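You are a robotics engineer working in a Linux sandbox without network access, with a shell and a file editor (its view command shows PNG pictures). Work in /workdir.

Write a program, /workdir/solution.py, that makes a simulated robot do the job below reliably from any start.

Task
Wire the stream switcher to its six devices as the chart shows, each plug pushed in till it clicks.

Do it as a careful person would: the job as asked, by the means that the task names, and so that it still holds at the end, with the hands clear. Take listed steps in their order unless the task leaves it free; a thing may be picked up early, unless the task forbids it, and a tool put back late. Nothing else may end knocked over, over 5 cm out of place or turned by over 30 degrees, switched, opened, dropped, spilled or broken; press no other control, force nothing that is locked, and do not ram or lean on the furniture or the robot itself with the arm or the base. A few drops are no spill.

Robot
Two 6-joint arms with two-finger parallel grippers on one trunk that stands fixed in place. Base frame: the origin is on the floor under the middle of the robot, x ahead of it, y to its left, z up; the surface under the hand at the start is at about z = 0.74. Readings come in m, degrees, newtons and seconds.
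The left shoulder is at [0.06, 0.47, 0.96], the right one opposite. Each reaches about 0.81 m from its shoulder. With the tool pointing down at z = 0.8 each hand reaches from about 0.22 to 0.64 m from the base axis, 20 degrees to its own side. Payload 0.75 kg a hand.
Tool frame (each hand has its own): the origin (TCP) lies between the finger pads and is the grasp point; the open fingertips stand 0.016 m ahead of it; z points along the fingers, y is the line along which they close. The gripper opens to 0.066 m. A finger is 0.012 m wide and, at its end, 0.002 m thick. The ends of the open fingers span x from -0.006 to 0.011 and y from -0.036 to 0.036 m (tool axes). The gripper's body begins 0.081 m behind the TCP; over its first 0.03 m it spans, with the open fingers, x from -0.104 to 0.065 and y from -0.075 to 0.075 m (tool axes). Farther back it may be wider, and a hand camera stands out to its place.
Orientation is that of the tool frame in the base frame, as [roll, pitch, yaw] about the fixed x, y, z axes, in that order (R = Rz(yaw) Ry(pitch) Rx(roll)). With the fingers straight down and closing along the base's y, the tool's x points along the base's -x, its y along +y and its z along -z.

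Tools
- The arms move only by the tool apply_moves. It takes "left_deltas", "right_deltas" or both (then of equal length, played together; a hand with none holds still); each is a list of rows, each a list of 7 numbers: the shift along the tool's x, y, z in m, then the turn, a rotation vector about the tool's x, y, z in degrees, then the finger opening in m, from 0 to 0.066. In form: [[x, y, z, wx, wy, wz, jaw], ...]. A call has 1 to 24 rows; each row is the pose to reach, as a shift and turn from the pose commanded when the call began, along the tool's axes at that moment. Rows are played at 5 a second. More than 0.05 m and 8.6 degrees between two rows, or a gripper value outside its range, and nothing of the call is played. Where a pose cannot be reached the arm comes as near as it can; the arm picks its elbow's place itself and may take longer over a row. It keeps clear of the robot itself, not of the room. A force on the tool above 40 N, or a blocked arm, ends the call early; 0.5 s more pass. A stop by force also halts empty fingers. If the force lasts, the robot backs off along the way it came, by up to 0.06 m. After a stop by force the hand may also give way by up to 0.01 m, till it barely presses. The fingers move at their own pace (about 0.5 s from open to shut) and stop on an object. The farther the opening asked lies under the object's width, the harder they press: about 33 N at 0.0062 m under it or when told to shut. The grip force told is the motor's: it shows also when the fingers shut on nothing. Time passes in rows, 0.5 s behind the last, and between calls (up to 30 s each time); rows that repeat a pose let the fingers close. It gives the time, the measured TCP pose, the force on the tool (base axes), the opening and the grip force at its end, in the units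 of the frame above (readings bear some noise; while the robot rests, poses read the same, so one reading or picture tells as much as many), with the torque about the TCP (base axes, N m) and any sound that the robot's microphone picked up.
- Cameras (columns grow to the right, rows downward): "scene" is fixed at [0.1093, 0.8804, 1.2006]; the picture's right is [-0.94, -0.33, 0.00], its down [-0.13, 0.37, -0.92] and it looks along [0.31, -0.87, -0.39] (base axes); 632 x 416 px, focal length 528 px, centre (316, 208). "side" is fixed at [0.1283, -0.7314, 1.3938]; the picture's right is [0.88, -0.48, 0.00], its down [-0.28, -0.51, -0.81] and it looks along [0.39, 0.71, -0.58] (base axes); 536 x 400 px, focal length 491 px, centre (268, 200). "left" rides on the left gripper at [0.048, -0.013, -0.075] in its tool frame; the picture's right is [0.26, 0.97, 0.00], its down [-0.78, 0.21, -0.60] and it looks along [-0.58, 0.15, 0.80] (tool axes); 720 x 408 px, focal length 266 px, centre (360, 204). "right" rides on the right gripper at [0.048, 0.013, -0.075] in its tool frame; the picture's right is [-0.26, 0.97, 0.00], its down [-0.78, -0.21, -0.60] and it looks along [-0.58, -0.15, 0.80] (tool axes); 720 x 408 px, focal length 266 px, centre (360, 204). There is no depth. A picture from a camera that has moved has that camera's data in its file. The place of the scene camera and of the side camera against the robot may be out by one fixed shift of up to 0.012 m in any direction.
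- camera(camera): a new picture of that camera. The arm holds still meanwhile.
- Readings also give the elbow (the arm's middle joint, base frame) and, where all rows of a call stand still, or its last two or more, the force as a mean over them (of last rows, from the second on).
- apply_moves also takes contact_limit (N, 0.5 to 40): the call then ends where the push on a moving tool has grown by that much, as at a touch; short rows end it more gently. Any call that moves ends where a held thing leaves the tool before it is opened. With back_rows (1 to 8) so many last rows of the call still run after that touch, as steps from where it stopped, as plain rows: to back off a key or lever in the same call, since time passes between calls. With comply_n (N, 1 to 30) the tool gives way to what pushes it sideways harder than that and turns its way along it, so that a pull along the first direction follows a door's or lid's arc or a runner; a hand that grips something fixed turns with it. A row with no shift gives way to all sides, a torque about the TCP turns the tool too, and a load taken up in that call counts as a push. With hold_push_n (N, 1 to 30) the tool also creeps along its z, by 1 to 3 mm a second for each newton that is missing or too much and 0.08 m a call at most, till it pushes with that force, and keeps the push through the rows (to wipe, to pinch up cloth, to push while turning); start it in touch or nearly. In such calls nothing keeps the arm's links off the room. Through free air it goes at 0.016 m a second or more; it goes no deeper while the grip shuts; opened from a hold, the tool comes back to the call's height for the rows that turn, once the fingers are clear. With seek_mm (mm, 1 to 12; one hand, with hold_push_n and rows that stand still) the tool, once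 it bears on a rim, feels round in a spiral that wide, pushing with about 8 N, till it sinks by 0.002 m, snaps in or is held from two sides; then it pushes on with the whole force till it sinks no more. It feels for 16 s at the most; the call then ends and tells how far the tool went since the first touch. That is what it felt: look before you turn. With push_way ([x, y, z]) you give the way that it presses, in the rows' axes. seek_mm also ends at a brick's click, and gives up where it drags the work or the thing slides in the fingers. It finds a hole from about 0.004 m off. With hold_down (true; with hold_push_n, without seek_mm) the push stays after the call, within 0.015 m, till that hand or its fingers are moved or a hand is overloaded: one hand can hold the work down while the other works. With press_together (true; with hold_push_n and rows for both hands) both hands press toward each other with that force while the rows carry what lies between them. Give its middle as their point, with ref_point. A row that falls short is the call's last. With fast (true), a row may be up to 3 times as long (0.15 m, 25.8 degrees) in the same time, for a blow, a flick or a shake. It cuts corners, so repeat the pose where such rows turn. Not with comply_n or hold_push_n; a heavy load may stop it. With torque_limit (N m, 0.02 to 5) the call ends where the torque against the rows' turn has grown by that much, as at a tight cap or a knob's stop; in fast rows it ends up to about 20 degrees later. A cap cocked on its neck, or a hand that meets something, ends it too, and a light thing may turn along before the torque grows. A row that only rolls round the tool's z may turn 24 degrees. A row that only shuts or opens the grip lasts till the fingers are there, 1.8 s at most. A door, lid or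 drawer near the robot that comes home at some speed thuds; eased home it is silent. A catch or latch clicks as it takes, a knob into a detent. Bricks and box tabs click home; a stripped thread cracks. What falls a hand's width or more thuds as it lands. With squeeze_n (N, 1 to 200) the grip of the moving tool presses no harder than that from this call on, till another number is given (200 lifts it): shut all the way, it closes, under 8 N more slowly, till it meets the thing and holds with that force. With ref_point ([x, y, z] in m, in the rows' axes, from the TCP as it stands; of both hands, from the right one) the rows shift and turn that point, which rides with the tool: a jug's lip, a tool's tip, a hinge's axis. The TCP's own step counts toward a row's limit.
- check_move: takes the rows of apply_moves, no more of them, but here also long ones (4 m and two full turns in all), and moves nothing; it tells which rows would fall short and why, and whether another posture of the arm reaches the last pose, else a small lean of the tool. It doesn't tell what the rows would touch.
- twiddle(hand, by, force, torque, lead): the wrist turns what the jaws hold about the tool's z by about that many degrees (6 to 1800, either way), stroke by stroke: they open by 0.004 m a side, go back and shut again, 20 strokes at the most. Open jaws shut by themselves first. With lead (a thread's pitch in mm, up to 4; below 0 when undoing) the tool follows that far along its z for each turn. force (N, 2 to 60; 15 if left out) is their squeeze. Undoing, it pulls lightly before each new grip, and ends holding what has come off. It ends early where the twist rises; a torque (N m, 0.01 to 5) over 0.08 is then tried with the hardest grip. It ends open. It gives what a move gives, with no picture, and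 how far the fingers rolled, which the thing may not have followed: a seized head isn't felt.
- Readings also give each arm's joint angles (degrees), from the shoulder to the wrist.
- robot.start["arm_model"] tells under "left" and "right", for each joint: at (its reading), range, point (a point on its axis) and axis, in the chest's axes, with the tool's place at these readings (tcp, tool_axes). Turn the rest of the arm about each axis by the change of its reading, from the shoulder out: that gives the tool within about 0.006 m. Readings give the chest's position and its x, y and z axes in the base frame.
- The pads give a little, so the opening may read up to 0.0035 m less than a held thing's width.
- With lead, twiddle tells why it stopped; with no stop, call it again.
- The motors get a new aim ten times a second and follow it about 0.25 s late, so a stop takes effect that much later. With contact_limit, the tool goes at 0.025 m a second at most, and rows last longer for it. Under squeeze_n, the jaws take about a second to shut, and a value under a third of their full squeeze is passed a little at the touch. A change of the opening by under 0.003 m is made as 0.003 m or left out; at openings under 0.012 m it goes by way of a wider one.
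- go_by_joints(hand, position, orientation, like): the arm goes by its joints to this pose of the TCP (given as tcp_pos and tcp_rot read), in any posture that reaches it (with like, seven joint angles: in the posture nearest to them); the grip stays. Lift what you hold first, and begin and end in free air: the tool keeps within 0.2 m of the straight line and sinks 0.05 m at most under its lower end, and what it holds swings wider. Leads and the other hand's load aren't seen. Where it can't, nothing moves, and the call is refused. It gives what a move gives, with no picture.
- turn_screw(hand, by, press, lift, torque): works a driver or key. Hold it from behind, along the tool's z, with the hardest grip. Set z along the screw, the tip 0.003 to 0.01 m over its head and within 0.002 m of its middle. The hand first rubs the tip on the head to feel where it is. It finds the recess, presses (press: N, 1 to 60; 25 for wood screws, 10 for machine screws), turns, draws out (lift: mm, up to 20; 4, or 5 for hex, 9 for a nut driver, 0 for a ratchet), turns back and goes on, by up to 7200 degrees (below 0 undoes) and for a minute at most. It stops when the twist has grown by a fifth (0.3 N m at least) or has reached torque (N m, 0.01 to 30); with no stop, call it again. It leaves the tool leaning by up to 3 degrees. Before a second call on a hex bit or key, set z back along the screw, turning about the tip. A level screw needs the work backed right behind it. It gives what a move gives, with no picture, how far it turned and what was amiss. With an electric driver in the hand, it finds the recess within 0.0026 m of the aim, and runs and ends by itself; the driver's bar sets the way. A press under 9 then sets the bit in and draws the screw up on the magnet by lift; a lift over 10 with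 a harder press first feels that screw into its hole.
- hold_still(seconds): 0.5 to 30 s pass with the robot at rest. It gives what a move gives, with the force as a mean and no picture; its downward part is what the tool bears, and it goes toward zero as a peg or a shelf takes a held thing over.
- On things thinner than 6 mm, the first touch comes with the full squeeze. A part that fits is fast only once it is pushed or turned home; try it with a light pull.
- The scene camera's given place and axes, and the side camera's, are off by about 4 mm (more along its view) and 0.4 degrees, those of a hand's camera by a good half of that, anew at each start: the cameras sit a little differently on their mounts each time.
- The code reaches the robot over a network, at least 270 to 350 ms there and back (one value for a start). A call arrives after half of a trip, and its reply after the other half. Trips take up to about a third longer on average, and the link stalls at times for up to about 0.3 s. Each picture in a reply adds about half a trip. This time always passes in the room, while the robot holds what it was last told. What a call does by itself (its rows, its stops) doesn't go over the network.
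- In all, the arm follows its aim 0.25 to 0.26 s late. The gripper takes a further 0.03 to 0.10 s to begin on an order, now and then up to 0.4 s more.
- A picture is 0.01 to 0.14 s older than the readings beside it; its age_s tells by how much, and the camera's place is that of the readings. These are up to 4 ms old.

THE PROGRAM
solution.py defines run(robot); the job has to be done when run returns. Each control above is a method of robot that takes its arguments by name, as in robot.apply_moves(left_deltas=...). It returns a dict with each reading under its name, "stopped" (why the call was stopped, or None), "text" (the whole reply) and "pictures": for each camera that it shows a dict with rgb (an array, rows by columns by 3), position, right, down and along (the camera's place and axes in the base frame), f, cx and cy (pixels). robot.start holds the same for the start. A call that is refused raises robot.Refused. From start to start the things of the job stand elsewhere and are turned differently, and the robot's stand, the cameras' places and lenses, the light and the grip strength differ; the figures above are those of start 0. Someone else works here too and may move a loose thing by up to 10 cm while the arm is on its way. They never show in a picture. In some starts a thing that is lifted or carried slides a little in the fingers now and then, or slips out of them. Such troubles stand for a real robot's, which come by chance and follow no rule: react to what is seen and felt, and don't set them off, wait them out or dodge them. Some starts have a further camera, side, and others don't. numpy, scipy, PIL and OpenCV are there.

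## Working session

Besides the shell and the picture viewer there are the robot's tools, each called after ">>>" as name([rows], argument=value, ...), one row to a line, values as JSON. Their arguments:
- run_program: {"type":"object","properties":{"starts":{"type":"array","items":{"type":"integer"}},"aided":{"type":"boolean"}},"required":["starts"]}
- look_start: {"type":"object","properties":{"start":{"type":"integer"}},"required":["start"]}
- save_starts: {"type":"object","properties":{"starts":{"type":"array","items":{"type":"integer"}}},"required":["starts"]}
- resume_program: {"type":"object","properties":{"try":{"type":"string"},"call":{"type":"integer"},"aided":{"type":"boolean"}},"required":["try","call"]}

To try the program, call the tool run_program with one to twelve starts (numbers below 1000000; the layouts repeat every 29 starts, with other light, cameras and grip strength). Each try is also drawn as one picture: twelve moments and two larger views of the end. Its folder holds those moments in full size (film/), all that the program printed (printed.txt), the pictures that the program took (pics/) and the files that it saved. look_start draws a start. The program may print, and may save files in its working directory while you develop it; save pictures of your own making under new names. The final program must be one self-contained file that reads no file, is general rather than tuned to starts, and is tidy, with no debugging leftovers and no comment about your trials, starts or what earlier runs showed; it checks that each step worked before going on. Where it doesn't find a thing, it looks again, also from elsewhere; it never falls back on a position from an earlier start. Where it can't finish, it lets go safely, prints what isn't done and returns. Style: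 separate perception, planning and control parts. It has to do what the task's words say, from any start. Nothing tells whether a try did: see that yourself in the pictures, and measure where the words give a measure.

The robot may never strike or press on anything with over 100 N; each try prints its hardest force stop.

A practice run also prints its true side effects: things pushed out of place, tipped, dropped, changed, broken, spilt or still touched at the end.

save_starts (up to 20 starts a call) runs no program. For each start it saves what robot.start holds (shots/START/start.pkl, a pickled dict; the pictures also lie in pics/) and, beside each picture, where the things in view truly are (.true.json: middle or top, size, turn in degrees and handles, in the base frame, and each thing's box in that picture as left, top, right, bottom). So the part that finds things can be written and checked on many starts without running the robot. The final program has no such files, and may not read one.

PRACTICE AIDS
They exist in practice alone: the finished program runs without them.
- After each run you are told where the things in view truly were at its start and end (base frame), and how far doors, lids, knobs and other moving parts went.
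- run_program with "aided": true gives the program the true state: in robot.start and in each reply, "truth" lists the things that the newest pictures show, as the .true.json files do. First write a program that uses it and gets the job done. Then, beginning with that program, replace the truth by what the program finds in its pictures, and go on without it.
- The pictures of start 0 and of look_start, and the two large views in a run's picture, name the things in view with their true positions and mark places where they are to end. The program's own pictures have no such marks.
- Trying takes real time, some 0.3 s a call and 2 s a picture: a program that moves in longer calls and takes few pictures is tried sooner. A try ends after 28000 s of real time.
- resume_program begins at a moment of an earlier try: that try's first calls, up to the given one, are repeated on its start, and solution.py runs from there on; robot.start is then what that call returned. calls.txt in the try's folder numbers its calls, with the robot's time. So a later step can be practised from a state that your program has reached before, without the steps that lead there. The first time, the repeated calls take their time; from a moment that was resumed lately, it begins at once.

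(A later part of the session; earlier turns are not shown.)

View /workdir/view/a.png

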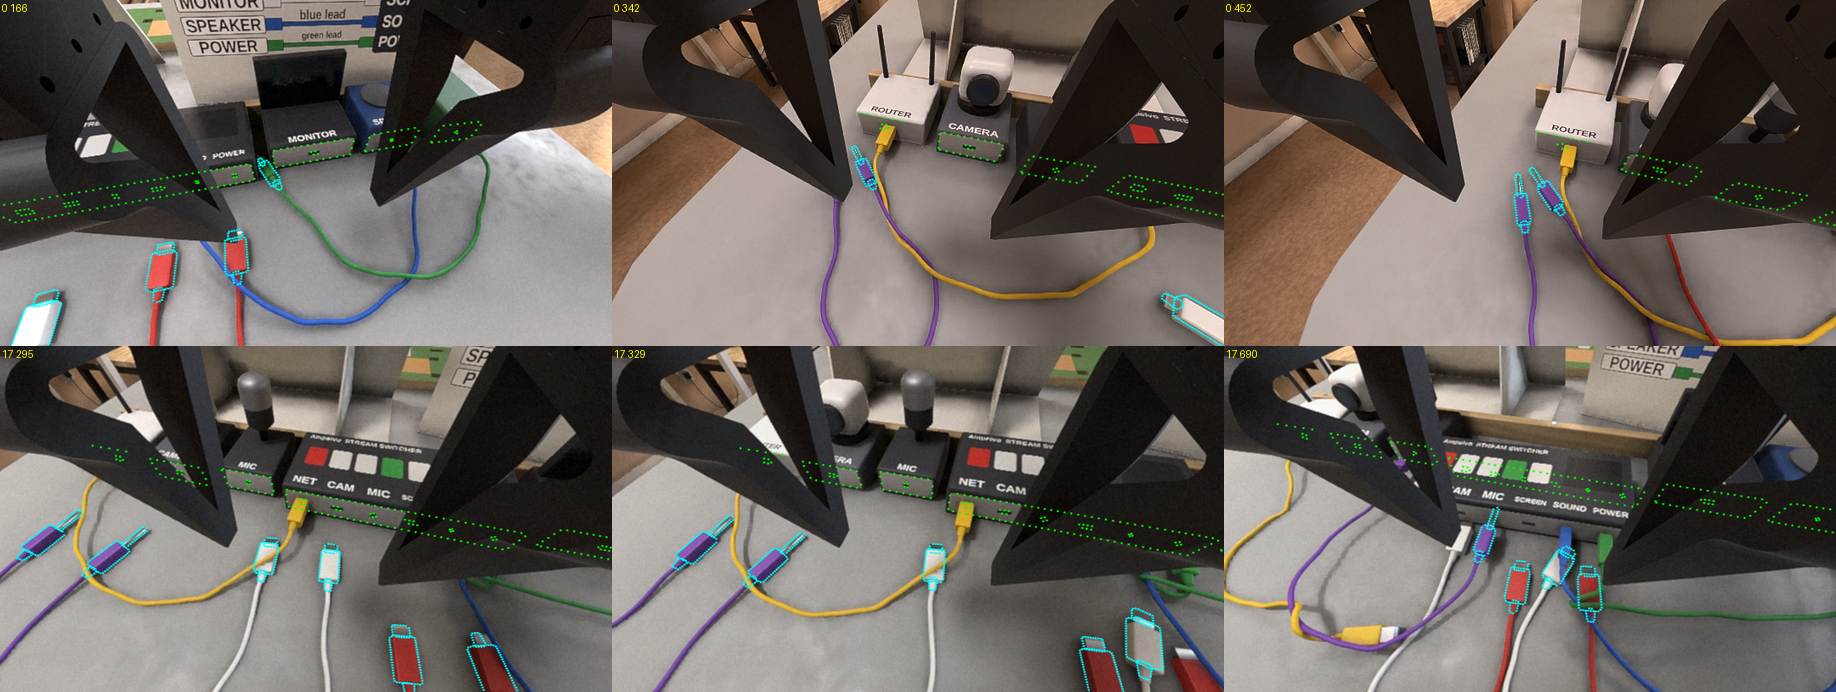

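```bash
cd /workdir; sed -n '/^== #347/,/^== #530/p' runs/014_start17/dbg.txt | grep -E "fit|lined|push|held|STOP" | sed 's/  */ /g' | cut -c1-135 | awk 'NR<=22 || (NR>=44 && NR<=82)'
```

```text
 fit8 [458.5 326.6 747.2][ -0.9 0.6 -21.5] s0.95 seen0.87 b-0.11 from [458.2 325.8 748. ][ 0.5 1. -19.2]
 fit8 [458.6 326.4 746.9][ -1.7 0.1 -21.8] s0.87 seen0.70 b-0.22 from [458.5 326.6 747.2][ -0.9 0.6 -21.5]
 fit10 [-17.2 0.5 18.9][-179.3 -17.8 179.1] s0.91 seen0.48 b0.85 from [-11.1 -2.2 18. ][ 179.7 -19. -179.8]
 look 360 {'swi': 0.69, 'cam': 1.0, 'mic': 1.0, 'mon': 1.0} held [-17.4 0.6 18.5][-179.4 -17. 179.3] s0.91 b0.79
 look 362 {'swi': 0.7} [548.5 44.1 -0.4] held [-17.5 0.7 18.6][-179.3 -17. 178.9] s0.86 b0.70
 look 364 {'swi': 0.8} [548.3 43.2 -0.4] held [-17.1 0.6 18.3][-179.5 -16.9 179.2] s0.98 b1.05
 lined h0 [-4. -0.9 -0.2][-0.1 -0. 0.3]
 look 368 {'swi': 0.9} [549. 41.3 -0.3] held [-17.1 0.5 18.3][-179.4 -17.1 179.5] s1.00 b1.07
 push 0 ff[0. 0. 0.] fc[1. 0. 2.] [ 1.3 1.2 -0.3][ 0.1 0.2 -0. ] u0.0
 look 370 {'swi': 0.9} [548.8 41.6 -0.2] held [-17.1 0.6 18.3][-179.7 -17. 179.4] s0.98 b1.07
 push 1 ff[0. 0. 0.] fc[ 2. -1. 2.] [ 2.7 -0.4 -0.1][-0.2 0. -0.1] u0.0
 push 2 ff[0. 0. 0.] fc[ 5. -1. -0.] [ 2.8 -0.5 -0.6][0.2 0.6 0.2] u0.2
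 push 3 ff[2. 0. 0.] fc[-4. 8. -1.] [ 2.9 -0.5 -0.7][0.2 0.6 0.2] u0.3
 push 4 ff[4. 0. 0.] fc[-1. 8. -1.] [ 3. -0.6 -0.8][0.2 0.6 0.1] u0.4
 push 5 ff[ 6. -2. 0.] fc[-0. 7. -1.] [ 3.1 -0.8 -0.9][0.1 0.5 0.1] u0.5
 push 6 ff[ 8. -2. 0.] fc[2. 6. 0.] [ 3.2 -1. -1.1][-0. 0.5 0.2] u0.6
 look 377 {'swi': 0.9} [549.2 40.5 -0.3] held [-17. 0.9 18.2][-179.5 -16.7 178.8] s1.00 b1.08
 push 7 ff[10. -3. 0.] fc[12. -3. 0.] [ 2.6 0.4 -1.3][-0.2 0.2 0.9] u0.0
 look 381 {'swi': 0.8} [549.2 41. -0.2] held [-17.1 0.8 18.1][-179.2 -16.6 178.9] s0.93 b1.14
 lined h0 [-3.6 -0.5 -0.1][-0.2 -0. -0.2]
 look 386 {'swi': 0.8} [549.2 41.8 -0.3] held [-17. 0.7 18.3][-179.5 -16.9 179.1] s1.00 b1.12
 push 0 ff[0. 0. 0.] fc[ 1. -0. 0.] [ 1.5 -1.5 0.2][-0.5 0.2 -0.4] u0.0
 look 415 {'swi': 0.8} [549.1 41.5 -0.2] held [-16.9 0.6 18.2][-179.7 -16.8 179.3] s1.00 b1.18
 push 0 ff[0. 0. 0.] fc[ 1. 1. -1.] [ 1.2 -0.8 -0.7][-0.5 0.4 0. ] u0.0
 look 417 {'swi': 0.9} [548.9 40.4 -0.2] held [-17. 0.7 18.2][-179.8 -16.8 179. ] s0.98 b1.11
 push 1 ff[0. 0. 0.] fc[ 1. 0. -1.] [ 3. 1.3 -1.3][-0.2 0.5 0.3] u0.0
 push 2 ff[0. 0. 0.] fc[ 5. -2. -2.] [ 3. 1.3 -1.3][0.1 0.7 0.5] u0.1
 push 3 ff[2. 0. 0.] fc[ 6. -0. -2.] [ 3.1 1.3 -1.4][0.2 0.7 0.4] u0.2
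 push 4 ff[4. 0. 0.] fc[ 8. -1. -2.] [ 3.2 1.2 -1.5][0.1 0.7 0.4] u0.3
 push 5 ff[6. 1. 0.] fc[ 6. 5. -1.] [ 3.5 1. -1.5][0.1 0.6 0.5] u0.5
 push 6 ff[ 8. -1. 1.] fc[16. -6. -1.] [ 3.2 1. -1.9][-0. 0.7 0.4] u0.5
 look 424 {'swi': 0.9} [549.2 40.7 -0.2] held [-16.9 0.8 18.2][-179.6 -16.9 179.1] s0.98 b1.17
 push 7 ff[10. 1. 1.] fc[ 1. 15. -2.] [ 3.2 0.5 -2. ][0.1 0.8 0.4] u0.0
 push 8 ff[12. -4. 1.] fc[ 4. 8. -1.] [ 3.5 -1.5 -2.5][-0.7 0.6 0.8] in u0.3
 #426 t555 la [500.3 59.9 773.3] F[-9.2, 9.0, 1.0] w13.0 STOP 2 (left hand): the force on the tool passed its limit at 40 N (the readin
 look 430 {'swi': 0.8} [549.1 41.1 -0.1] held [-15.9 0.3 16.3][-178.9 -14.8 179.4] s0.98 b0.88 slid
 lined h0 [-4.5 -0.2 -0.3][-0.2 0.2 0.3]
 look 435 {'swi': 0.8} [549.1 40.3 -0.2] held [-15.7 0.4 16.4][-179.6 -15.2 179.3] s0.98 b0.89
 push 0 ff[0. 0. 0.] fc[ 1. -0. 0.] [ 0.9 0.6 -1. ][-0.9 0.9 -0.1] u0.0
 push 1 ff[0. 0. 0.] fc[ 2. -2. 0.] [ 1.2 0.7 -0.2][-0.1 0.7 -0.3] u0.2
 push 2 ff[2. 0. 0.] fc[ 3. -1. -0.] [ 1.3 0.7 -0.2][ 0. 0.8 -0.2] u0.3
 push 3 ff[4. 0. 0.] fc[ 6. -2. 0.] [ 1.4 0.6 -0.3][-0.1 0.8 -0.1] u0.4
 push 4 ff[ 6. 1. -0.] fc[12. -3. -1.] [ 1.6 0.6 -0.3][-0.1 0.8 -0. ] u0.6
 push 5 ff[8. 2. 0.] fc[-3. 15. -2.] [ 1.6 0.3 -0.9][-0.2 0.8 0. ] u0.6
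 look 442 {'swi': 0.8} [549.4 40.7 -0.2] held [-15.7 0.5 16.3][-179.5 -14.8 179. ] s1.00 b0.90
 push 6 ff[10. -3. 1.] fc[4. 6. 0.] [ 1.4 -0.3 -0.7][-0.4 0.4 0.6] u0.0
 look 446 {'swi': 0.8} [548.8 40.6 -0.2] held [-15.9 0.5 16.3][-179.7 -14.5 179.1] s0.98 b0.90
 lined h1.7 [-3.5 0.5 1.1][-0. 0.3 0.2]
 look 449 {'swi': 0.9} [549.1 40.4 -0.2] held [-15.8 0.5 16.4][-179.6 -14.7 179.2] s0.98 b0.89
 push 0 ff[0. 0. 0.] fc[0. 0. 1.] [1.5 0. 0.8][ 0.1 0.6 -0. ] u0.0
 push 1 ff[0. 0. 0.] fc[ 2. -2. -1.] [ 1.7 -0.1 0.7][0.2 0.7 0.1] u0.2
 push 2 ff[2. 0. 0.] fc[-4. 7. -2.] [ 1.8 -0.3 0.5][ 0.2 0.9 -0.1] u0.4
 push 3 ff[4. 0. 0.] fc[ 7. -1. -1.] [ 1.9 -0.4 0.4][ 0.2 0.8 -0.1] u0.4
 push 4 ff[6. 0. 0.] fc[-2. 9. -2.] [ 1.9 -0.3 0.2][0.2 0.9 0. ] u0.5
 push 5 ff[ 8. -2. 1.] fc[ 3. 4. -1.] [ 1.9 -0.9 0.3][ 0. 0.8 -0. ] u0.5
 look 456 {'swi': 0.9} [549. 40.8 -0.1] held [-15.9 0.6 16.4][-179.8 -14.2 178.8] s1.00 b0.87
 push 6 ff[10. -3. 1.] fc[ 5. 2. -0.] [ 2.2 -1.1 0.8][-0.4 0.3 0.3] u0.0
 look 460 {'swi': 0.8} [548.8 41.2 -0.2] held [-15.6 0.3 15.8][-178.7 -14.6 179.3] s0.96 b0.99
 lined h-1.7 [-3.9 0.6 -1.7][-0.8 -0.2 -0. ]
 look 463 {'swi': 0.8} [549.1 41.9 -0.1] held [-15.6 0.3 15.8][-179.3 -13.9 179.4] s0.94 b0.99
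 push 0 ff[0. 0. 0.] fc[ 1. -1. 1.] [ 1.2 -0.6 -1.7][-0.9 -0.7 -0.2] u0.0
```

```bash
cd /workdir; ls; ls src dev runs; wc -l src/*.py dev/*.py; cat dev/mk.sh
```

```text
__pycache__
dev
old
pics
runs
shots
solution.py
src
start0
view
dev:
armfit.py
ba.py
ba2.py
ba3.py
base.py
bk.py
e1.py
e2.py
e3.py
hooks.py
kin.py
lib.py
mk.sh
mont.py
plot.py
show.py
sum.sh
t1.py
t10.py
t11.py
t12.py
t13.py
t14.py
t15.py
t16.py
t17.py
t18.py
t19.py
t2.py
t3.py
t4.py
t5.py
t6.py
t7.py
t8.py
t9.py
track.py
util.py
vis0.py
x1.py
x2.py
x3.py
x4.py
xc.py
zoom.py

runs:
003_start0
004_start0
005_start0
006_start1
006_start15
006_start2
007_start0
008_start0
008_start17
008_start3
008_start8
009_start0
009_start17
010_start0
010_start5
011_start0
012_start0
013_start0
013_start17
014_start0
014_start17

src:
p1_geometry.py
p2_things.py
p3_edges.py
p4_survey.py
p5_plugs.py
p6_planning.py
p7_arm.py
p8_plugging.py
p9_job.py
   144 src/p1_geometry.py
    76 src/p2_things.py
   185 src/p3_edges.py
   246 src/p4_survey.py
   193 src/p5_plugs.py
   174 src/p6_planning.py
   179 src/p7_arm.py
   208 src/p8_plugging.py
   123 src/p9_job.py
    34 dev/armfit.py
   129 dev/ba.py
    45 dev/ba2.py
    44 dev/ba3.py
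    30 dev/base.py
    49 dev/bk.py
    17 dev/e1.py
    19 dev/e2.py
    15 dev/e3.py
    62 dev/hooks.py
    19 dev/kin.py
    73 dev/lib.py
    17 dev/mont.py
    22 dev/plot.py
    13 dev/show.py
    15 dev/t1.py
    14 dev/t10.py
    17 dev/t11.py
    12 dev/t12.py
    11 dev/t13.py
    13 dev/t14.py
    15 dev/t15.py
    15 dev/t16.py
     5 dev/t17.py
    18 dev/t18.py
    28 dev/t19.py
    21 dev/t2.py
     9 dev/t3.py
    41 dev/t4.py
     8 dev/t5.py
    19 dev/t6.py
    13 dev/t7.py
    25 dev/t8.py
    32 dev/t9.py
    24 dev/track.py
    28 dev/util.py
    52 dev/vis0.py
    38 dev/x1.py
    14 dev/x2.py
    19 dev/x3.py
    18 dev/x4.py
    95 dev/xc.py
    13 dev/zoom.py
  2748 total
#!/bin/bash
cd /workdir; cat src/p*.py $1 dev/hooks.py > solution.py; python3 -m py_compile solution.py
```

```bash
cd /workdir; cat src/p1_geometry.py src/p2_things.py src/p3_edges.py
```

```text
"""Wire the stream switcher to its six devices.

Parts: geometry, what the things look like, perception, planning, control, the job.
Poses are 4 x 4 frames in the base frame; lengths are in metres, angles in radians.
"""
from collections import Counter, namedtuple
from itertools import product

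import cv2
import numpy as np
from scipy.spatial.transform import Rotation

HANDS = ("left", "right")
SIDE = {"left": 1, "right": -1}
MM = 0.001
DEG = np.pi / 180


# ---------------------------------------------------------------- geometry

def frame(position=(0, 0, 0), turn=(0, 0, 0)):
    """Frame at a position, turned by a rotation vector."""
    pose = np.eye(4)
    pose[:3, :3] = cv2.Rodrigues(np.array(turn, float))[0]
    pose[:3, 3] = position
    return pose


def twist(step):
    return frame(step[:3], step[3:6])


def untwist(pose):
    return np.r_[pose[:3, 3], Rotation.from_matrix(pose[:3, :3]).as_rotvec()]


def inverse(pose):
    back = np.eye(4)
    back[:3, :3] = pose[:3, :3].T
    back[:3, 3] = -pose[:3, 3] @ pose[:3, :3]
    return back


def place(pose, points):
    return np.asarray(points) @ pose[:3, :3].T + pose[:3, 3]


def level(position, heading):
    """Upright frame whose x points along a heading."""
    return frame(position, (0, 0, heading))


def heading_of(pose):
    return np.arctan2(pose[1, 0], pose[0, 0])


def leaning(lean):
    """Tool turned so that its fingers point down and lean toward +x, with its camera behind."""
    return frame(turn=(0, np.pi - lean, 0))


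def length(vectors):
    return np.linalg.norm(vectors, axis=-1)


def between(start, end, pace):
    """Poses on the straight way from one pose to another, a pace or 7 degrees apart at most."""
    step = untwist(inverse(start) @ end)
    count = int(max(length(step[:3]) / pace, length(step[3:]) / (7 * DEG))) + 1
    return [start @ twist(step * (k + 1) / count) for k in range(count)]


def toward(start, end, distance):
    """The pose that lies a distance along the way from one pose to another."""
    step = untwist(inverse(start) @ end)
    return start @ twist(step * min(1, distance / (length(step[:3]) + 0.1 * length(step[3:]) + 1e-9)))


def raised(pose, height):
    return frame((0, 0, height)) @ pose


class Chain:
    """Kinematics of one arm, from the model that the robot gives."""

    def __init__(self, start, hand):
        model = start["arm_model"][hand]
        chest = np.eye(4)
        chest[:3, :3] = np.transpose(start["chest axes"])
        chest[:3, 3] = start["chest position"]
        self.moving = [j for j, (low, high) in enumerate(model["range"]) if high > low]
        self.rest = np.radians(model["at"])[self.moving]
        self.low, self.high = np.radians(model["range"])[self.moving].T
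        axes = np.array(model["axis"])[self.moving] @ chest[:3, :3].T
        self.axes = axes / length(axes)[:, None]
        self.points = place(chest, model["point"])[self.moving]
        turn = Rotation.from_matrix(np.transpose(model["tool_axes"])).as_rotvec()
        self.tool = chest @ frame(model["tcp"], turn)

    def links(self, joints):
        poses = [np.eye(4)]
        for axis, point, angle in zip(self.axes, self.points, joints - self.rest):
            hinge = frame(turn=axis * angle)
            hinge[:3, 3] = point - hinge[:3, :3] @ point
            poses.append(poses[-1] @ hinge)
        return np.array(poses[1:])

    def forward(self, joints):
        return self.links(joints)[-1] @ self.tool

    def jacobian(self, joints):
        """The tool's pose, and its shift and turn per turn of each joint."""
        links = self.links(joints)
        pose = links[-1] @ self.tool
        axes = np.einsum("jab,jb->ja", links[:, :3, :3], self.axes)
        points = np.einsum("jab,jb->ja", links[:, :3, :3], self.points) + links[:, :3, 3]
        return pose, np.c_[np.cross(axes, pose[:3, 3] - points), axes].T

    def solve(self, goal, joints, rounds=25):
        """Joint angles near the given ones that reach a pose, and by how much they miss it."""
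        scale = np.array([1, 1, 1, 0.2, 0.2, 0.2])
        for _ in range(rounds):
            pose, jacobian = self.jacobian(joints)
            turn = cv2.Rodrigues(goal[:3, :3] @ pose[:3, :3].T)[0].ravel()
            miss = np.r_[goal[:3, 3] - pose[:3, 3], turn] * scale
            if length(miss) < 2e-5:
                break
            jacobian = jacobian * scale[:, None]
            step = np.linalg.solve(jacobian.T @ jacobian + 1e-5 * np.eye(6), jacobian.T @ miss)
            joints = joints + step * min(1, 0.4 / (abs(step).max() + 1e-12))
        return joints, length(miss)

    def blend(self, angles, pose):
        """The joint angles that agree best with the rounded readings of the joints and of the tool."""
        joints = angles[self.moving]
        at, jacobian = self.jacobian(joints)
        weights = np.repeat([DEG / MM, 1], 3)
        miss = np.r_[pose[:3, 3] - at[:3, 3], cv2.Rodrigues(pose[:3, :3] @ at[:3, :3].T)[0].ravel()] * weights
        jacobian = jacobian * weights[:, None]
        return joints + np.linalg.solve(jacobian.T @ jacobian + np.eye(6), jacobian.T @ miss)

    def slack(self, joints):
        """How far the tightest joint is from its limit."""
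        return np.minimum(joints - self.low, self.high - joints).min()


# ---------------------------------------------------------------- what the things look like
# A box's frame lies in the middle of its socket plate, a plug's frame in the front face of its
# body; x is the way that a plug goes in, z is up. Sizes here are in millimetres.

TABLE = 0.74
SOCKET_HEIGHT = TABLE + 23 * MM
PLATE_HEIGHT = 32.6
ROUTER_FRONT = 33.3
PORT_PITCH = 42

Lead = namedtuple("Lead", "device port socket body tip")
CHART = {
    "yellow": Lead("router", 0, (13.0, 8.9), (34, 16, 13), (13, 11.7, 8)),
    "red": Lead("camera", 1, (15.1, 5.65), (34, 20, 12), (9, 14, 4.5)),
    "purple": Lead("mic", 2, (7.13,), (34, 14, 14), (30, 6.3)),
    "white": Lead("monitor", 3, (15.1, 5.65), (34, 20, 12), (9, 14, 4.5)),
    "blue": Lead("speaker", 4, (4.17,), (34, 12, 12), (14, 3.5)),
    "green": Lead("power", 5, (6.24,), (34, 13, 13), (9.5, 5.5)),
}
BOOT = 10
HUES = {"yellow": (46, 0.72), "red": (2, 0.68), "purple": (268, 0.52), "blue": (222, 0.63), "green": (126, 0.51)}
PLATE_WIDTH = {"switcher": 252, "router": 84, "camera": 77.6, "mic": 67.3,
               "monitor": 104.2, "speaker": 72.3, "power": 63.9}
BOXES = tuple(PLATE_WIDTH)

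# One finger as convex pieces in the tool frame, with y counted outward from its pad.
FINGER = [MM * np.array(piece) for piece in (
    [(8.4, 0.1, 16), (8.1, 1.8, 16.5), (-1.5, 0, 15.6), (-2.5, 2, 17),
     (17.6, 3.5, -40.5), (19.4, 25.4, -39), (-22.8, 5.8, -44), (-28.5, 22, -42)],
    [(27, 5, -45), (28, 23, -46), (28, 27, -51), (25, 28, -56), (19, 28, -59), (0, 6, -50), (0, 28, -50)],
    [(19, 28, -58), (19, 6, -58), (19, 28, -70), (19, 6, -70), (-22, 6, -44), (-22, 28, -70), (-22, 8, -70)])]


def finger_pieces(jaw):
    return [(piece + [0, jaw / 2, 0]) * [1, side, 1] for piece in FINGER for side in (1, -1)]


def section(size, x=0.0, y=0.0):
    """Rim of a rectangle (width, height) or a circle (diameter,) that stands across the x axis."""
    if len(size) == 1:
        angles = np.arange(24) * np.pi / 12
        rim = np.c_[np.cos(angles), np.sin(angles)] * size[0] / 2
    else:
        across = np.linspace(-0.5, 0.5, 2 + int(size[0] / 20))
        rim = np.array(list(product(across, (-0.5, 0.5)))) * size
    return MM * np.c_[np.full(len(rim), x), rim + [y, 0]]


def rounded_block(size, radius):
    """Points on a block with round edges that reaches back from x = 0."""
    ways = np.array([way for way in product((0, 1), repeat=3) if any(way)], float)
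    corner = np.array(size) / 2 - radius + radius * ways / length(ways)[:, None]
    return MM * (np.vstack([corner * signs for signs in product((1, -1), repeat=3)]) - [size[0] / 2, 0, 0])


def socket_offsets(box):
    """Sideways place (mm) of each lead's socket on a box."""
    if box == "switcher":
        return {colour: (2.5 - lead.port) * PORT_PITCH for colour, lead in CHART.items()}
    return {colour: 0.0 for colour, lead in CHART.items() if lead.device == box}


def socket_area(colour):
    size = np.array(CHART[colour].socket) * MM
    return size.prod() if len(size) == 2 else np.pi / 4 * size[0] ** 2


def plug_pieces(colour):
    """Body, boot and tip of a plug."""
    lead = CHART[colour]
    back = -lead.body[0]
    return (rounded_block(lead.body, 2),
            np.vstack([section((8.7,), back), section((6.2,), back - BOOT)]),
            np.vstack([section(lead.tip[1:]), section(lead.tip[1:], lead.tip[0])]))


# ---------------------------------------------------------------- perception: pictures and edges

Edges = namedtuple("Edges", "points pixels normals expected")


def sample(image, pixels):
    maps = np.asarray(pixels, np.float32) - 0.5
    return cv2.remap(image, maps[..., 0], maps[..., 1], cv2.INTER_LINEAR, borderMode=cv2.BORDER_REPLICATE)


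def disc(size):
    return cv2.getStructuringElement(cv2.MORPH_ELLIPSE, (size, size))


class Sight:
    """One picture of a hand's camera, with the readings that go with it."""

    def __init__(self, hand, picture, joints, jaw):
        self.hand, self.joints, self.jaw = hand, joints, jaw
        self.rgb = picture["rgb"].astype(np.float32)
        self.grey = self.rgb.mean(2)
        self.focal, self.centre = picture["f"], np.array([picture["cx"], picture["cy"]])
        axes = np.c_[picture["right"], picture["down"], picture["along"]]
        self.read_pose = frame(picture["position"], Rotation.from_matrix(axes).as_rotvec())
        self.hidden = np.zeros(self.grey.shape, np.uint8)
        brightest = self.rgb.max(2)
        neutral = self.rgb[(brightest > 45) & (self.rgb.min(2) > 0.72 * brightest)]
        balance = np.median(neutral / neutral.mean(1, keepdims=True), 0) if len(neutral) > 500 else 1
        smooth = cv2.GaussianBlur(self.rgb / balance, (0, 0), 0.6)
        self.hue, saturation, self.value = cv2.split(cv2.cvtColor(smooth, cv2.COLOR_RGB2HSV))
        self.chroma = saturation * self.value
        self.tints = {}

    def strength(self, colour, brightness):
        if colour not in self.tints:
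            hue, saturation = HUES[colour]
            apart = abs((self.hue - hue + 180) % 360 - 180)
            self.tints[colour] = np.clip((24 - apart) / 10, 0, 1) * self.chroma / saturation
        return self.tints[colour] / (brightness + 10)

    def likeness(self, colour):
        """How much each pixel has a lead's colour, from 0 to 1; for white, how much it lacks colour."""
        if colour not in HUES:
            return np.clip(2.5 - 10 * self.chroma / (self.value + 10), 0, 1)
        return np.clip(1.6 * self.strength(colour, self.value) - 0.4, 0, 1)

    def other_leads(self, colour):
        """Mask of what has the colour of another lead."""
        coloured = np.max([self.likeness(other) for other in HUES if other != colour], 0) > 0.6
        return cv2.dilate(cv2.erode(np.uint8(coloured), disc(2)), disc(5))

    def tone(self, colour):
        """A picture in which a lead of that colour is brighter than what is round it."""
        if colour not in HUES:
            return self.grey
        return 40 + 100 * self.strength(colour, cv2.GaussianBlur(self.value, (0, 0), 4))

    def project(self, points):
        """Pixels of points given in the camera's frame."""
        return points[..., :2] / np.maximum(points[..., 2:], 1e-3) * self.focal + self.centre

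    def rays(self, pixels):
        return np.c_[(pixels - self.centre) / self.focal, np.ones(len(pixels))]

    def cover(self, pieces, pose, margin):
        """Mask of the convex pieces of a thing at a pose in the camera's frame."""
        mask = np.zeros_like(self.hidden)
        for piece in pieces:
            points = place(pose, piece)
            points = points[points[:, 2] > 0.005]
            if len(points) > 2:
                corners = np.round(self.project(points) - 0.5).astype(np.int32)
                cv2.fillConvexPoly(mask, cv2.convexHull(corners), 1)
        return cv2.dilate(mask, disc(2 * margin + 1))

    def shows(self, pixels, hidden):
        height, width = self.grey.shape
        inside = ((pixels > 3) & (pixels < [width - 3, height - 3])).all(-1)
        columns, rows = np.moveaxis(np.clip(pixels, 0, [width - 1, height - 1]).astype(int), -1, 0)
        return inside & (hidden[rows, columns] == 0)

    def outline(self, piece, pose, spacing=3.0):
        """Points along the silhouette of a convex piece, with their pixels and outward normals."""
        points = place(pose, piece)
        ahead = points[:, 2] > 0.02
        if ahead.sum() < 3:
            return np.zeros((0, 3)), np.zeros((0, 2)), np.zeros((0, 2))
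        pixels = self.project(points[ahead])
        ring = cv2.convexHull(pixels.astype(np.float32), returnPoints=False).ravel()
        ring = np.r_[ring, ring[0]]
        sides = np.diff(pixels[ring], axis=0)
        ends = np.r_[0, np.cumsum(length(sides) + 1e-9)]
        count = max(10, int(ends[-1] / spacing))
        along = (np.arange(count) + 0.5) * ends[-1] / count
        outward = np.c_[sides[:, 1], -sides[:, 0]] / np.diff(ends)[:, None]
        near = min(1.5, ends[-1] / 16)
        before, here, after = (outward[np.searchsorted(ends[1:-1], (along + d) % ends[-1])]
                               for d in (-near, 0, near))
        smooth = (before * after).sum(1) > 0.3
        points = np.stack([np.interp(along, ends, axis) for axis in piece[ahead][ring].T], 1)[smooth]
        return points, self.project(place(pose, points)), here[smooth]

    def edges(self, image, outline, hidden, reach, sign=1):
        """Steps from bright to dark (sign -1: dark to bright) across an outline, within reach of it."""
        seen = self.shows(outline[1], hidden)
        points, pixels, normals = (part[seen] for part in outline)
        if not len(points):
            return Edges(points, pixels, normals, 0)
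        offsets = np.arange(-reach - 1, reach + 1.01, 0.25)
        lines = pixels[:, None] + offsets[:, None] * normals[:, None]
        sideways = normals[:, None, ::-1] * [-1, 1]
        profile = sum(sample(image, lines + k * sideways) for k in (-1, 0, 1)) / 3
        drop, offsets = sign * (profile[:, :-8] - profile[:, 8:]), offsets[4:-4]
        best = np.arange(len(drop)), np.argmax(drop * np.exp(-0.5 * (offsets / reach) ** 2), 1)
        weight = np.maximum(drop - 0.6 * drop[best][:, None], 0) * (abs(offsets - offsets[best[1], None]) < 1.6)
        offset = (weight * offsets).sum(1) / (weight.sum(1) + 1e-9)
        contrast = drop[best] / (2 * profile[:, 4:-4][best] + 10)
        good = (contrast > 0.035) & (abs(offset) < reach - 0.3)
        return Edges(points[good], (pixels + offset[:, None] * normals)[good], normals[good], len(points))

    def misses(self, edges, pose):
        return ((self.project(place(pose, edges.points)) - edges.pixels) * edges.normals).sum(1)

    def agreement(self, edges, pose):
        """Number of edge points that a pose explains."""
        return int((abs(self.misses(edges, pose)) < 0.9).sum())

    def dark_spots(self):
        """Middles and areas (pixels) of small dark patches on an even ground: possible sockets."""
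        grey = cv2.GaussianBlur(self.grey, (0, 0), 0.6)
        ground = cv2.morphologyEx(grey, cv2.MORPH_CLOSE, disc(25))
        spots = []
        for share in (0.8, 0.68, 0.55):
            count, labels, stats, middles = cv2.connectedComponentsWithStats(np.uint8(grey < share * ground))
            for label in np.flatnonzero(self.shows(middles, self.hidden) & (stats[:, 4] >= 3) & (stats[:, 4] < 900)):
                x, y, width, height, _ = stats[label]
                middle = middles[label] + 0.5
                if min(x, y) < 3 or any(length(middle - spot[:2]) < 3 for spot in spots):
                    continue
                window = np.s_[y - 3:y + height + 3, x - 3:x + width + 3]
                patch, spot = grey[window], np.uint8(labels[window] == label)
                inner, outer = (cv2.dilate(spot, np.ones((size, size), np.uint8)) > 0 for size in (3, 7))
                low, usual, high = np.percentile(patch[outer & ~inner], [10, 50, 90])
                if low > 0.8 * usual and high < 1.25 * usual and usual > 20 and patch[spot > 0].min() < 0.7 * usual:
                    spots.append(np.r_[middle, np.clip((usual - patch[inner]) / (0.7 * usual), 0, 1).sum()])
        return np.reshape(spots, (-1, 3))


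def join(parts):
    return Edges(*(np.vstack(column) for column in list(zip(*parts))[:3]), sum(part.expected for part in parts))


Estimate = namedtuple("Estimate", "value spread")


def fit_edges(sight, prior, poses_of, edges_of, reaches, start=None, free=None):
    """Robust fit of a state to a picture.

    poses_of(state) gives the poses of some things in the camera's frame, edges_of(poses, reach)
    the edges found for each. Returns the new estimate and, for each thing, the number of edge
    points that it explains and the number that should be in view.
    """
    state = np.array(prior.value if start is None else start, float)
    stiffness = np.linalg.inv(prior.spread)
    for reach in reaches:
        found = edges_of(poses_of(state), reach)

        def misses(trial):
            return np.concatenate([sight.misses(*pair) for pair in zip(found, poses_of(trial))])

        miss = misses(state)
        slope = np.zeros((len(miss), len(state)))
        for index in range(len(state)) if free is None else free:
            nudged = state.copy()
            nudged[index] += 1e-6
            slope[:, index] = (misses(nudged) - miss) / 1e-6
        for _ in range(3):
            weight = 1 / (1 + (4 * miss / reach) ** 2) / 0.6 ** 2
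            information = slope.T @ (slope * weight[:, None]) + stiffness
            step = -np.linalg.solve(information, slope.T @ (weight * miss) + stiffness @ (state - prior.value))
            state, miss = state + step, miss + slope @ step
    tally = [(sight.agreement(edges, pose), edges.expected) for edges, pose in zip(found, poses_of(state))]
    return Estimate(state, np.linalg.inv(information)), tally
```

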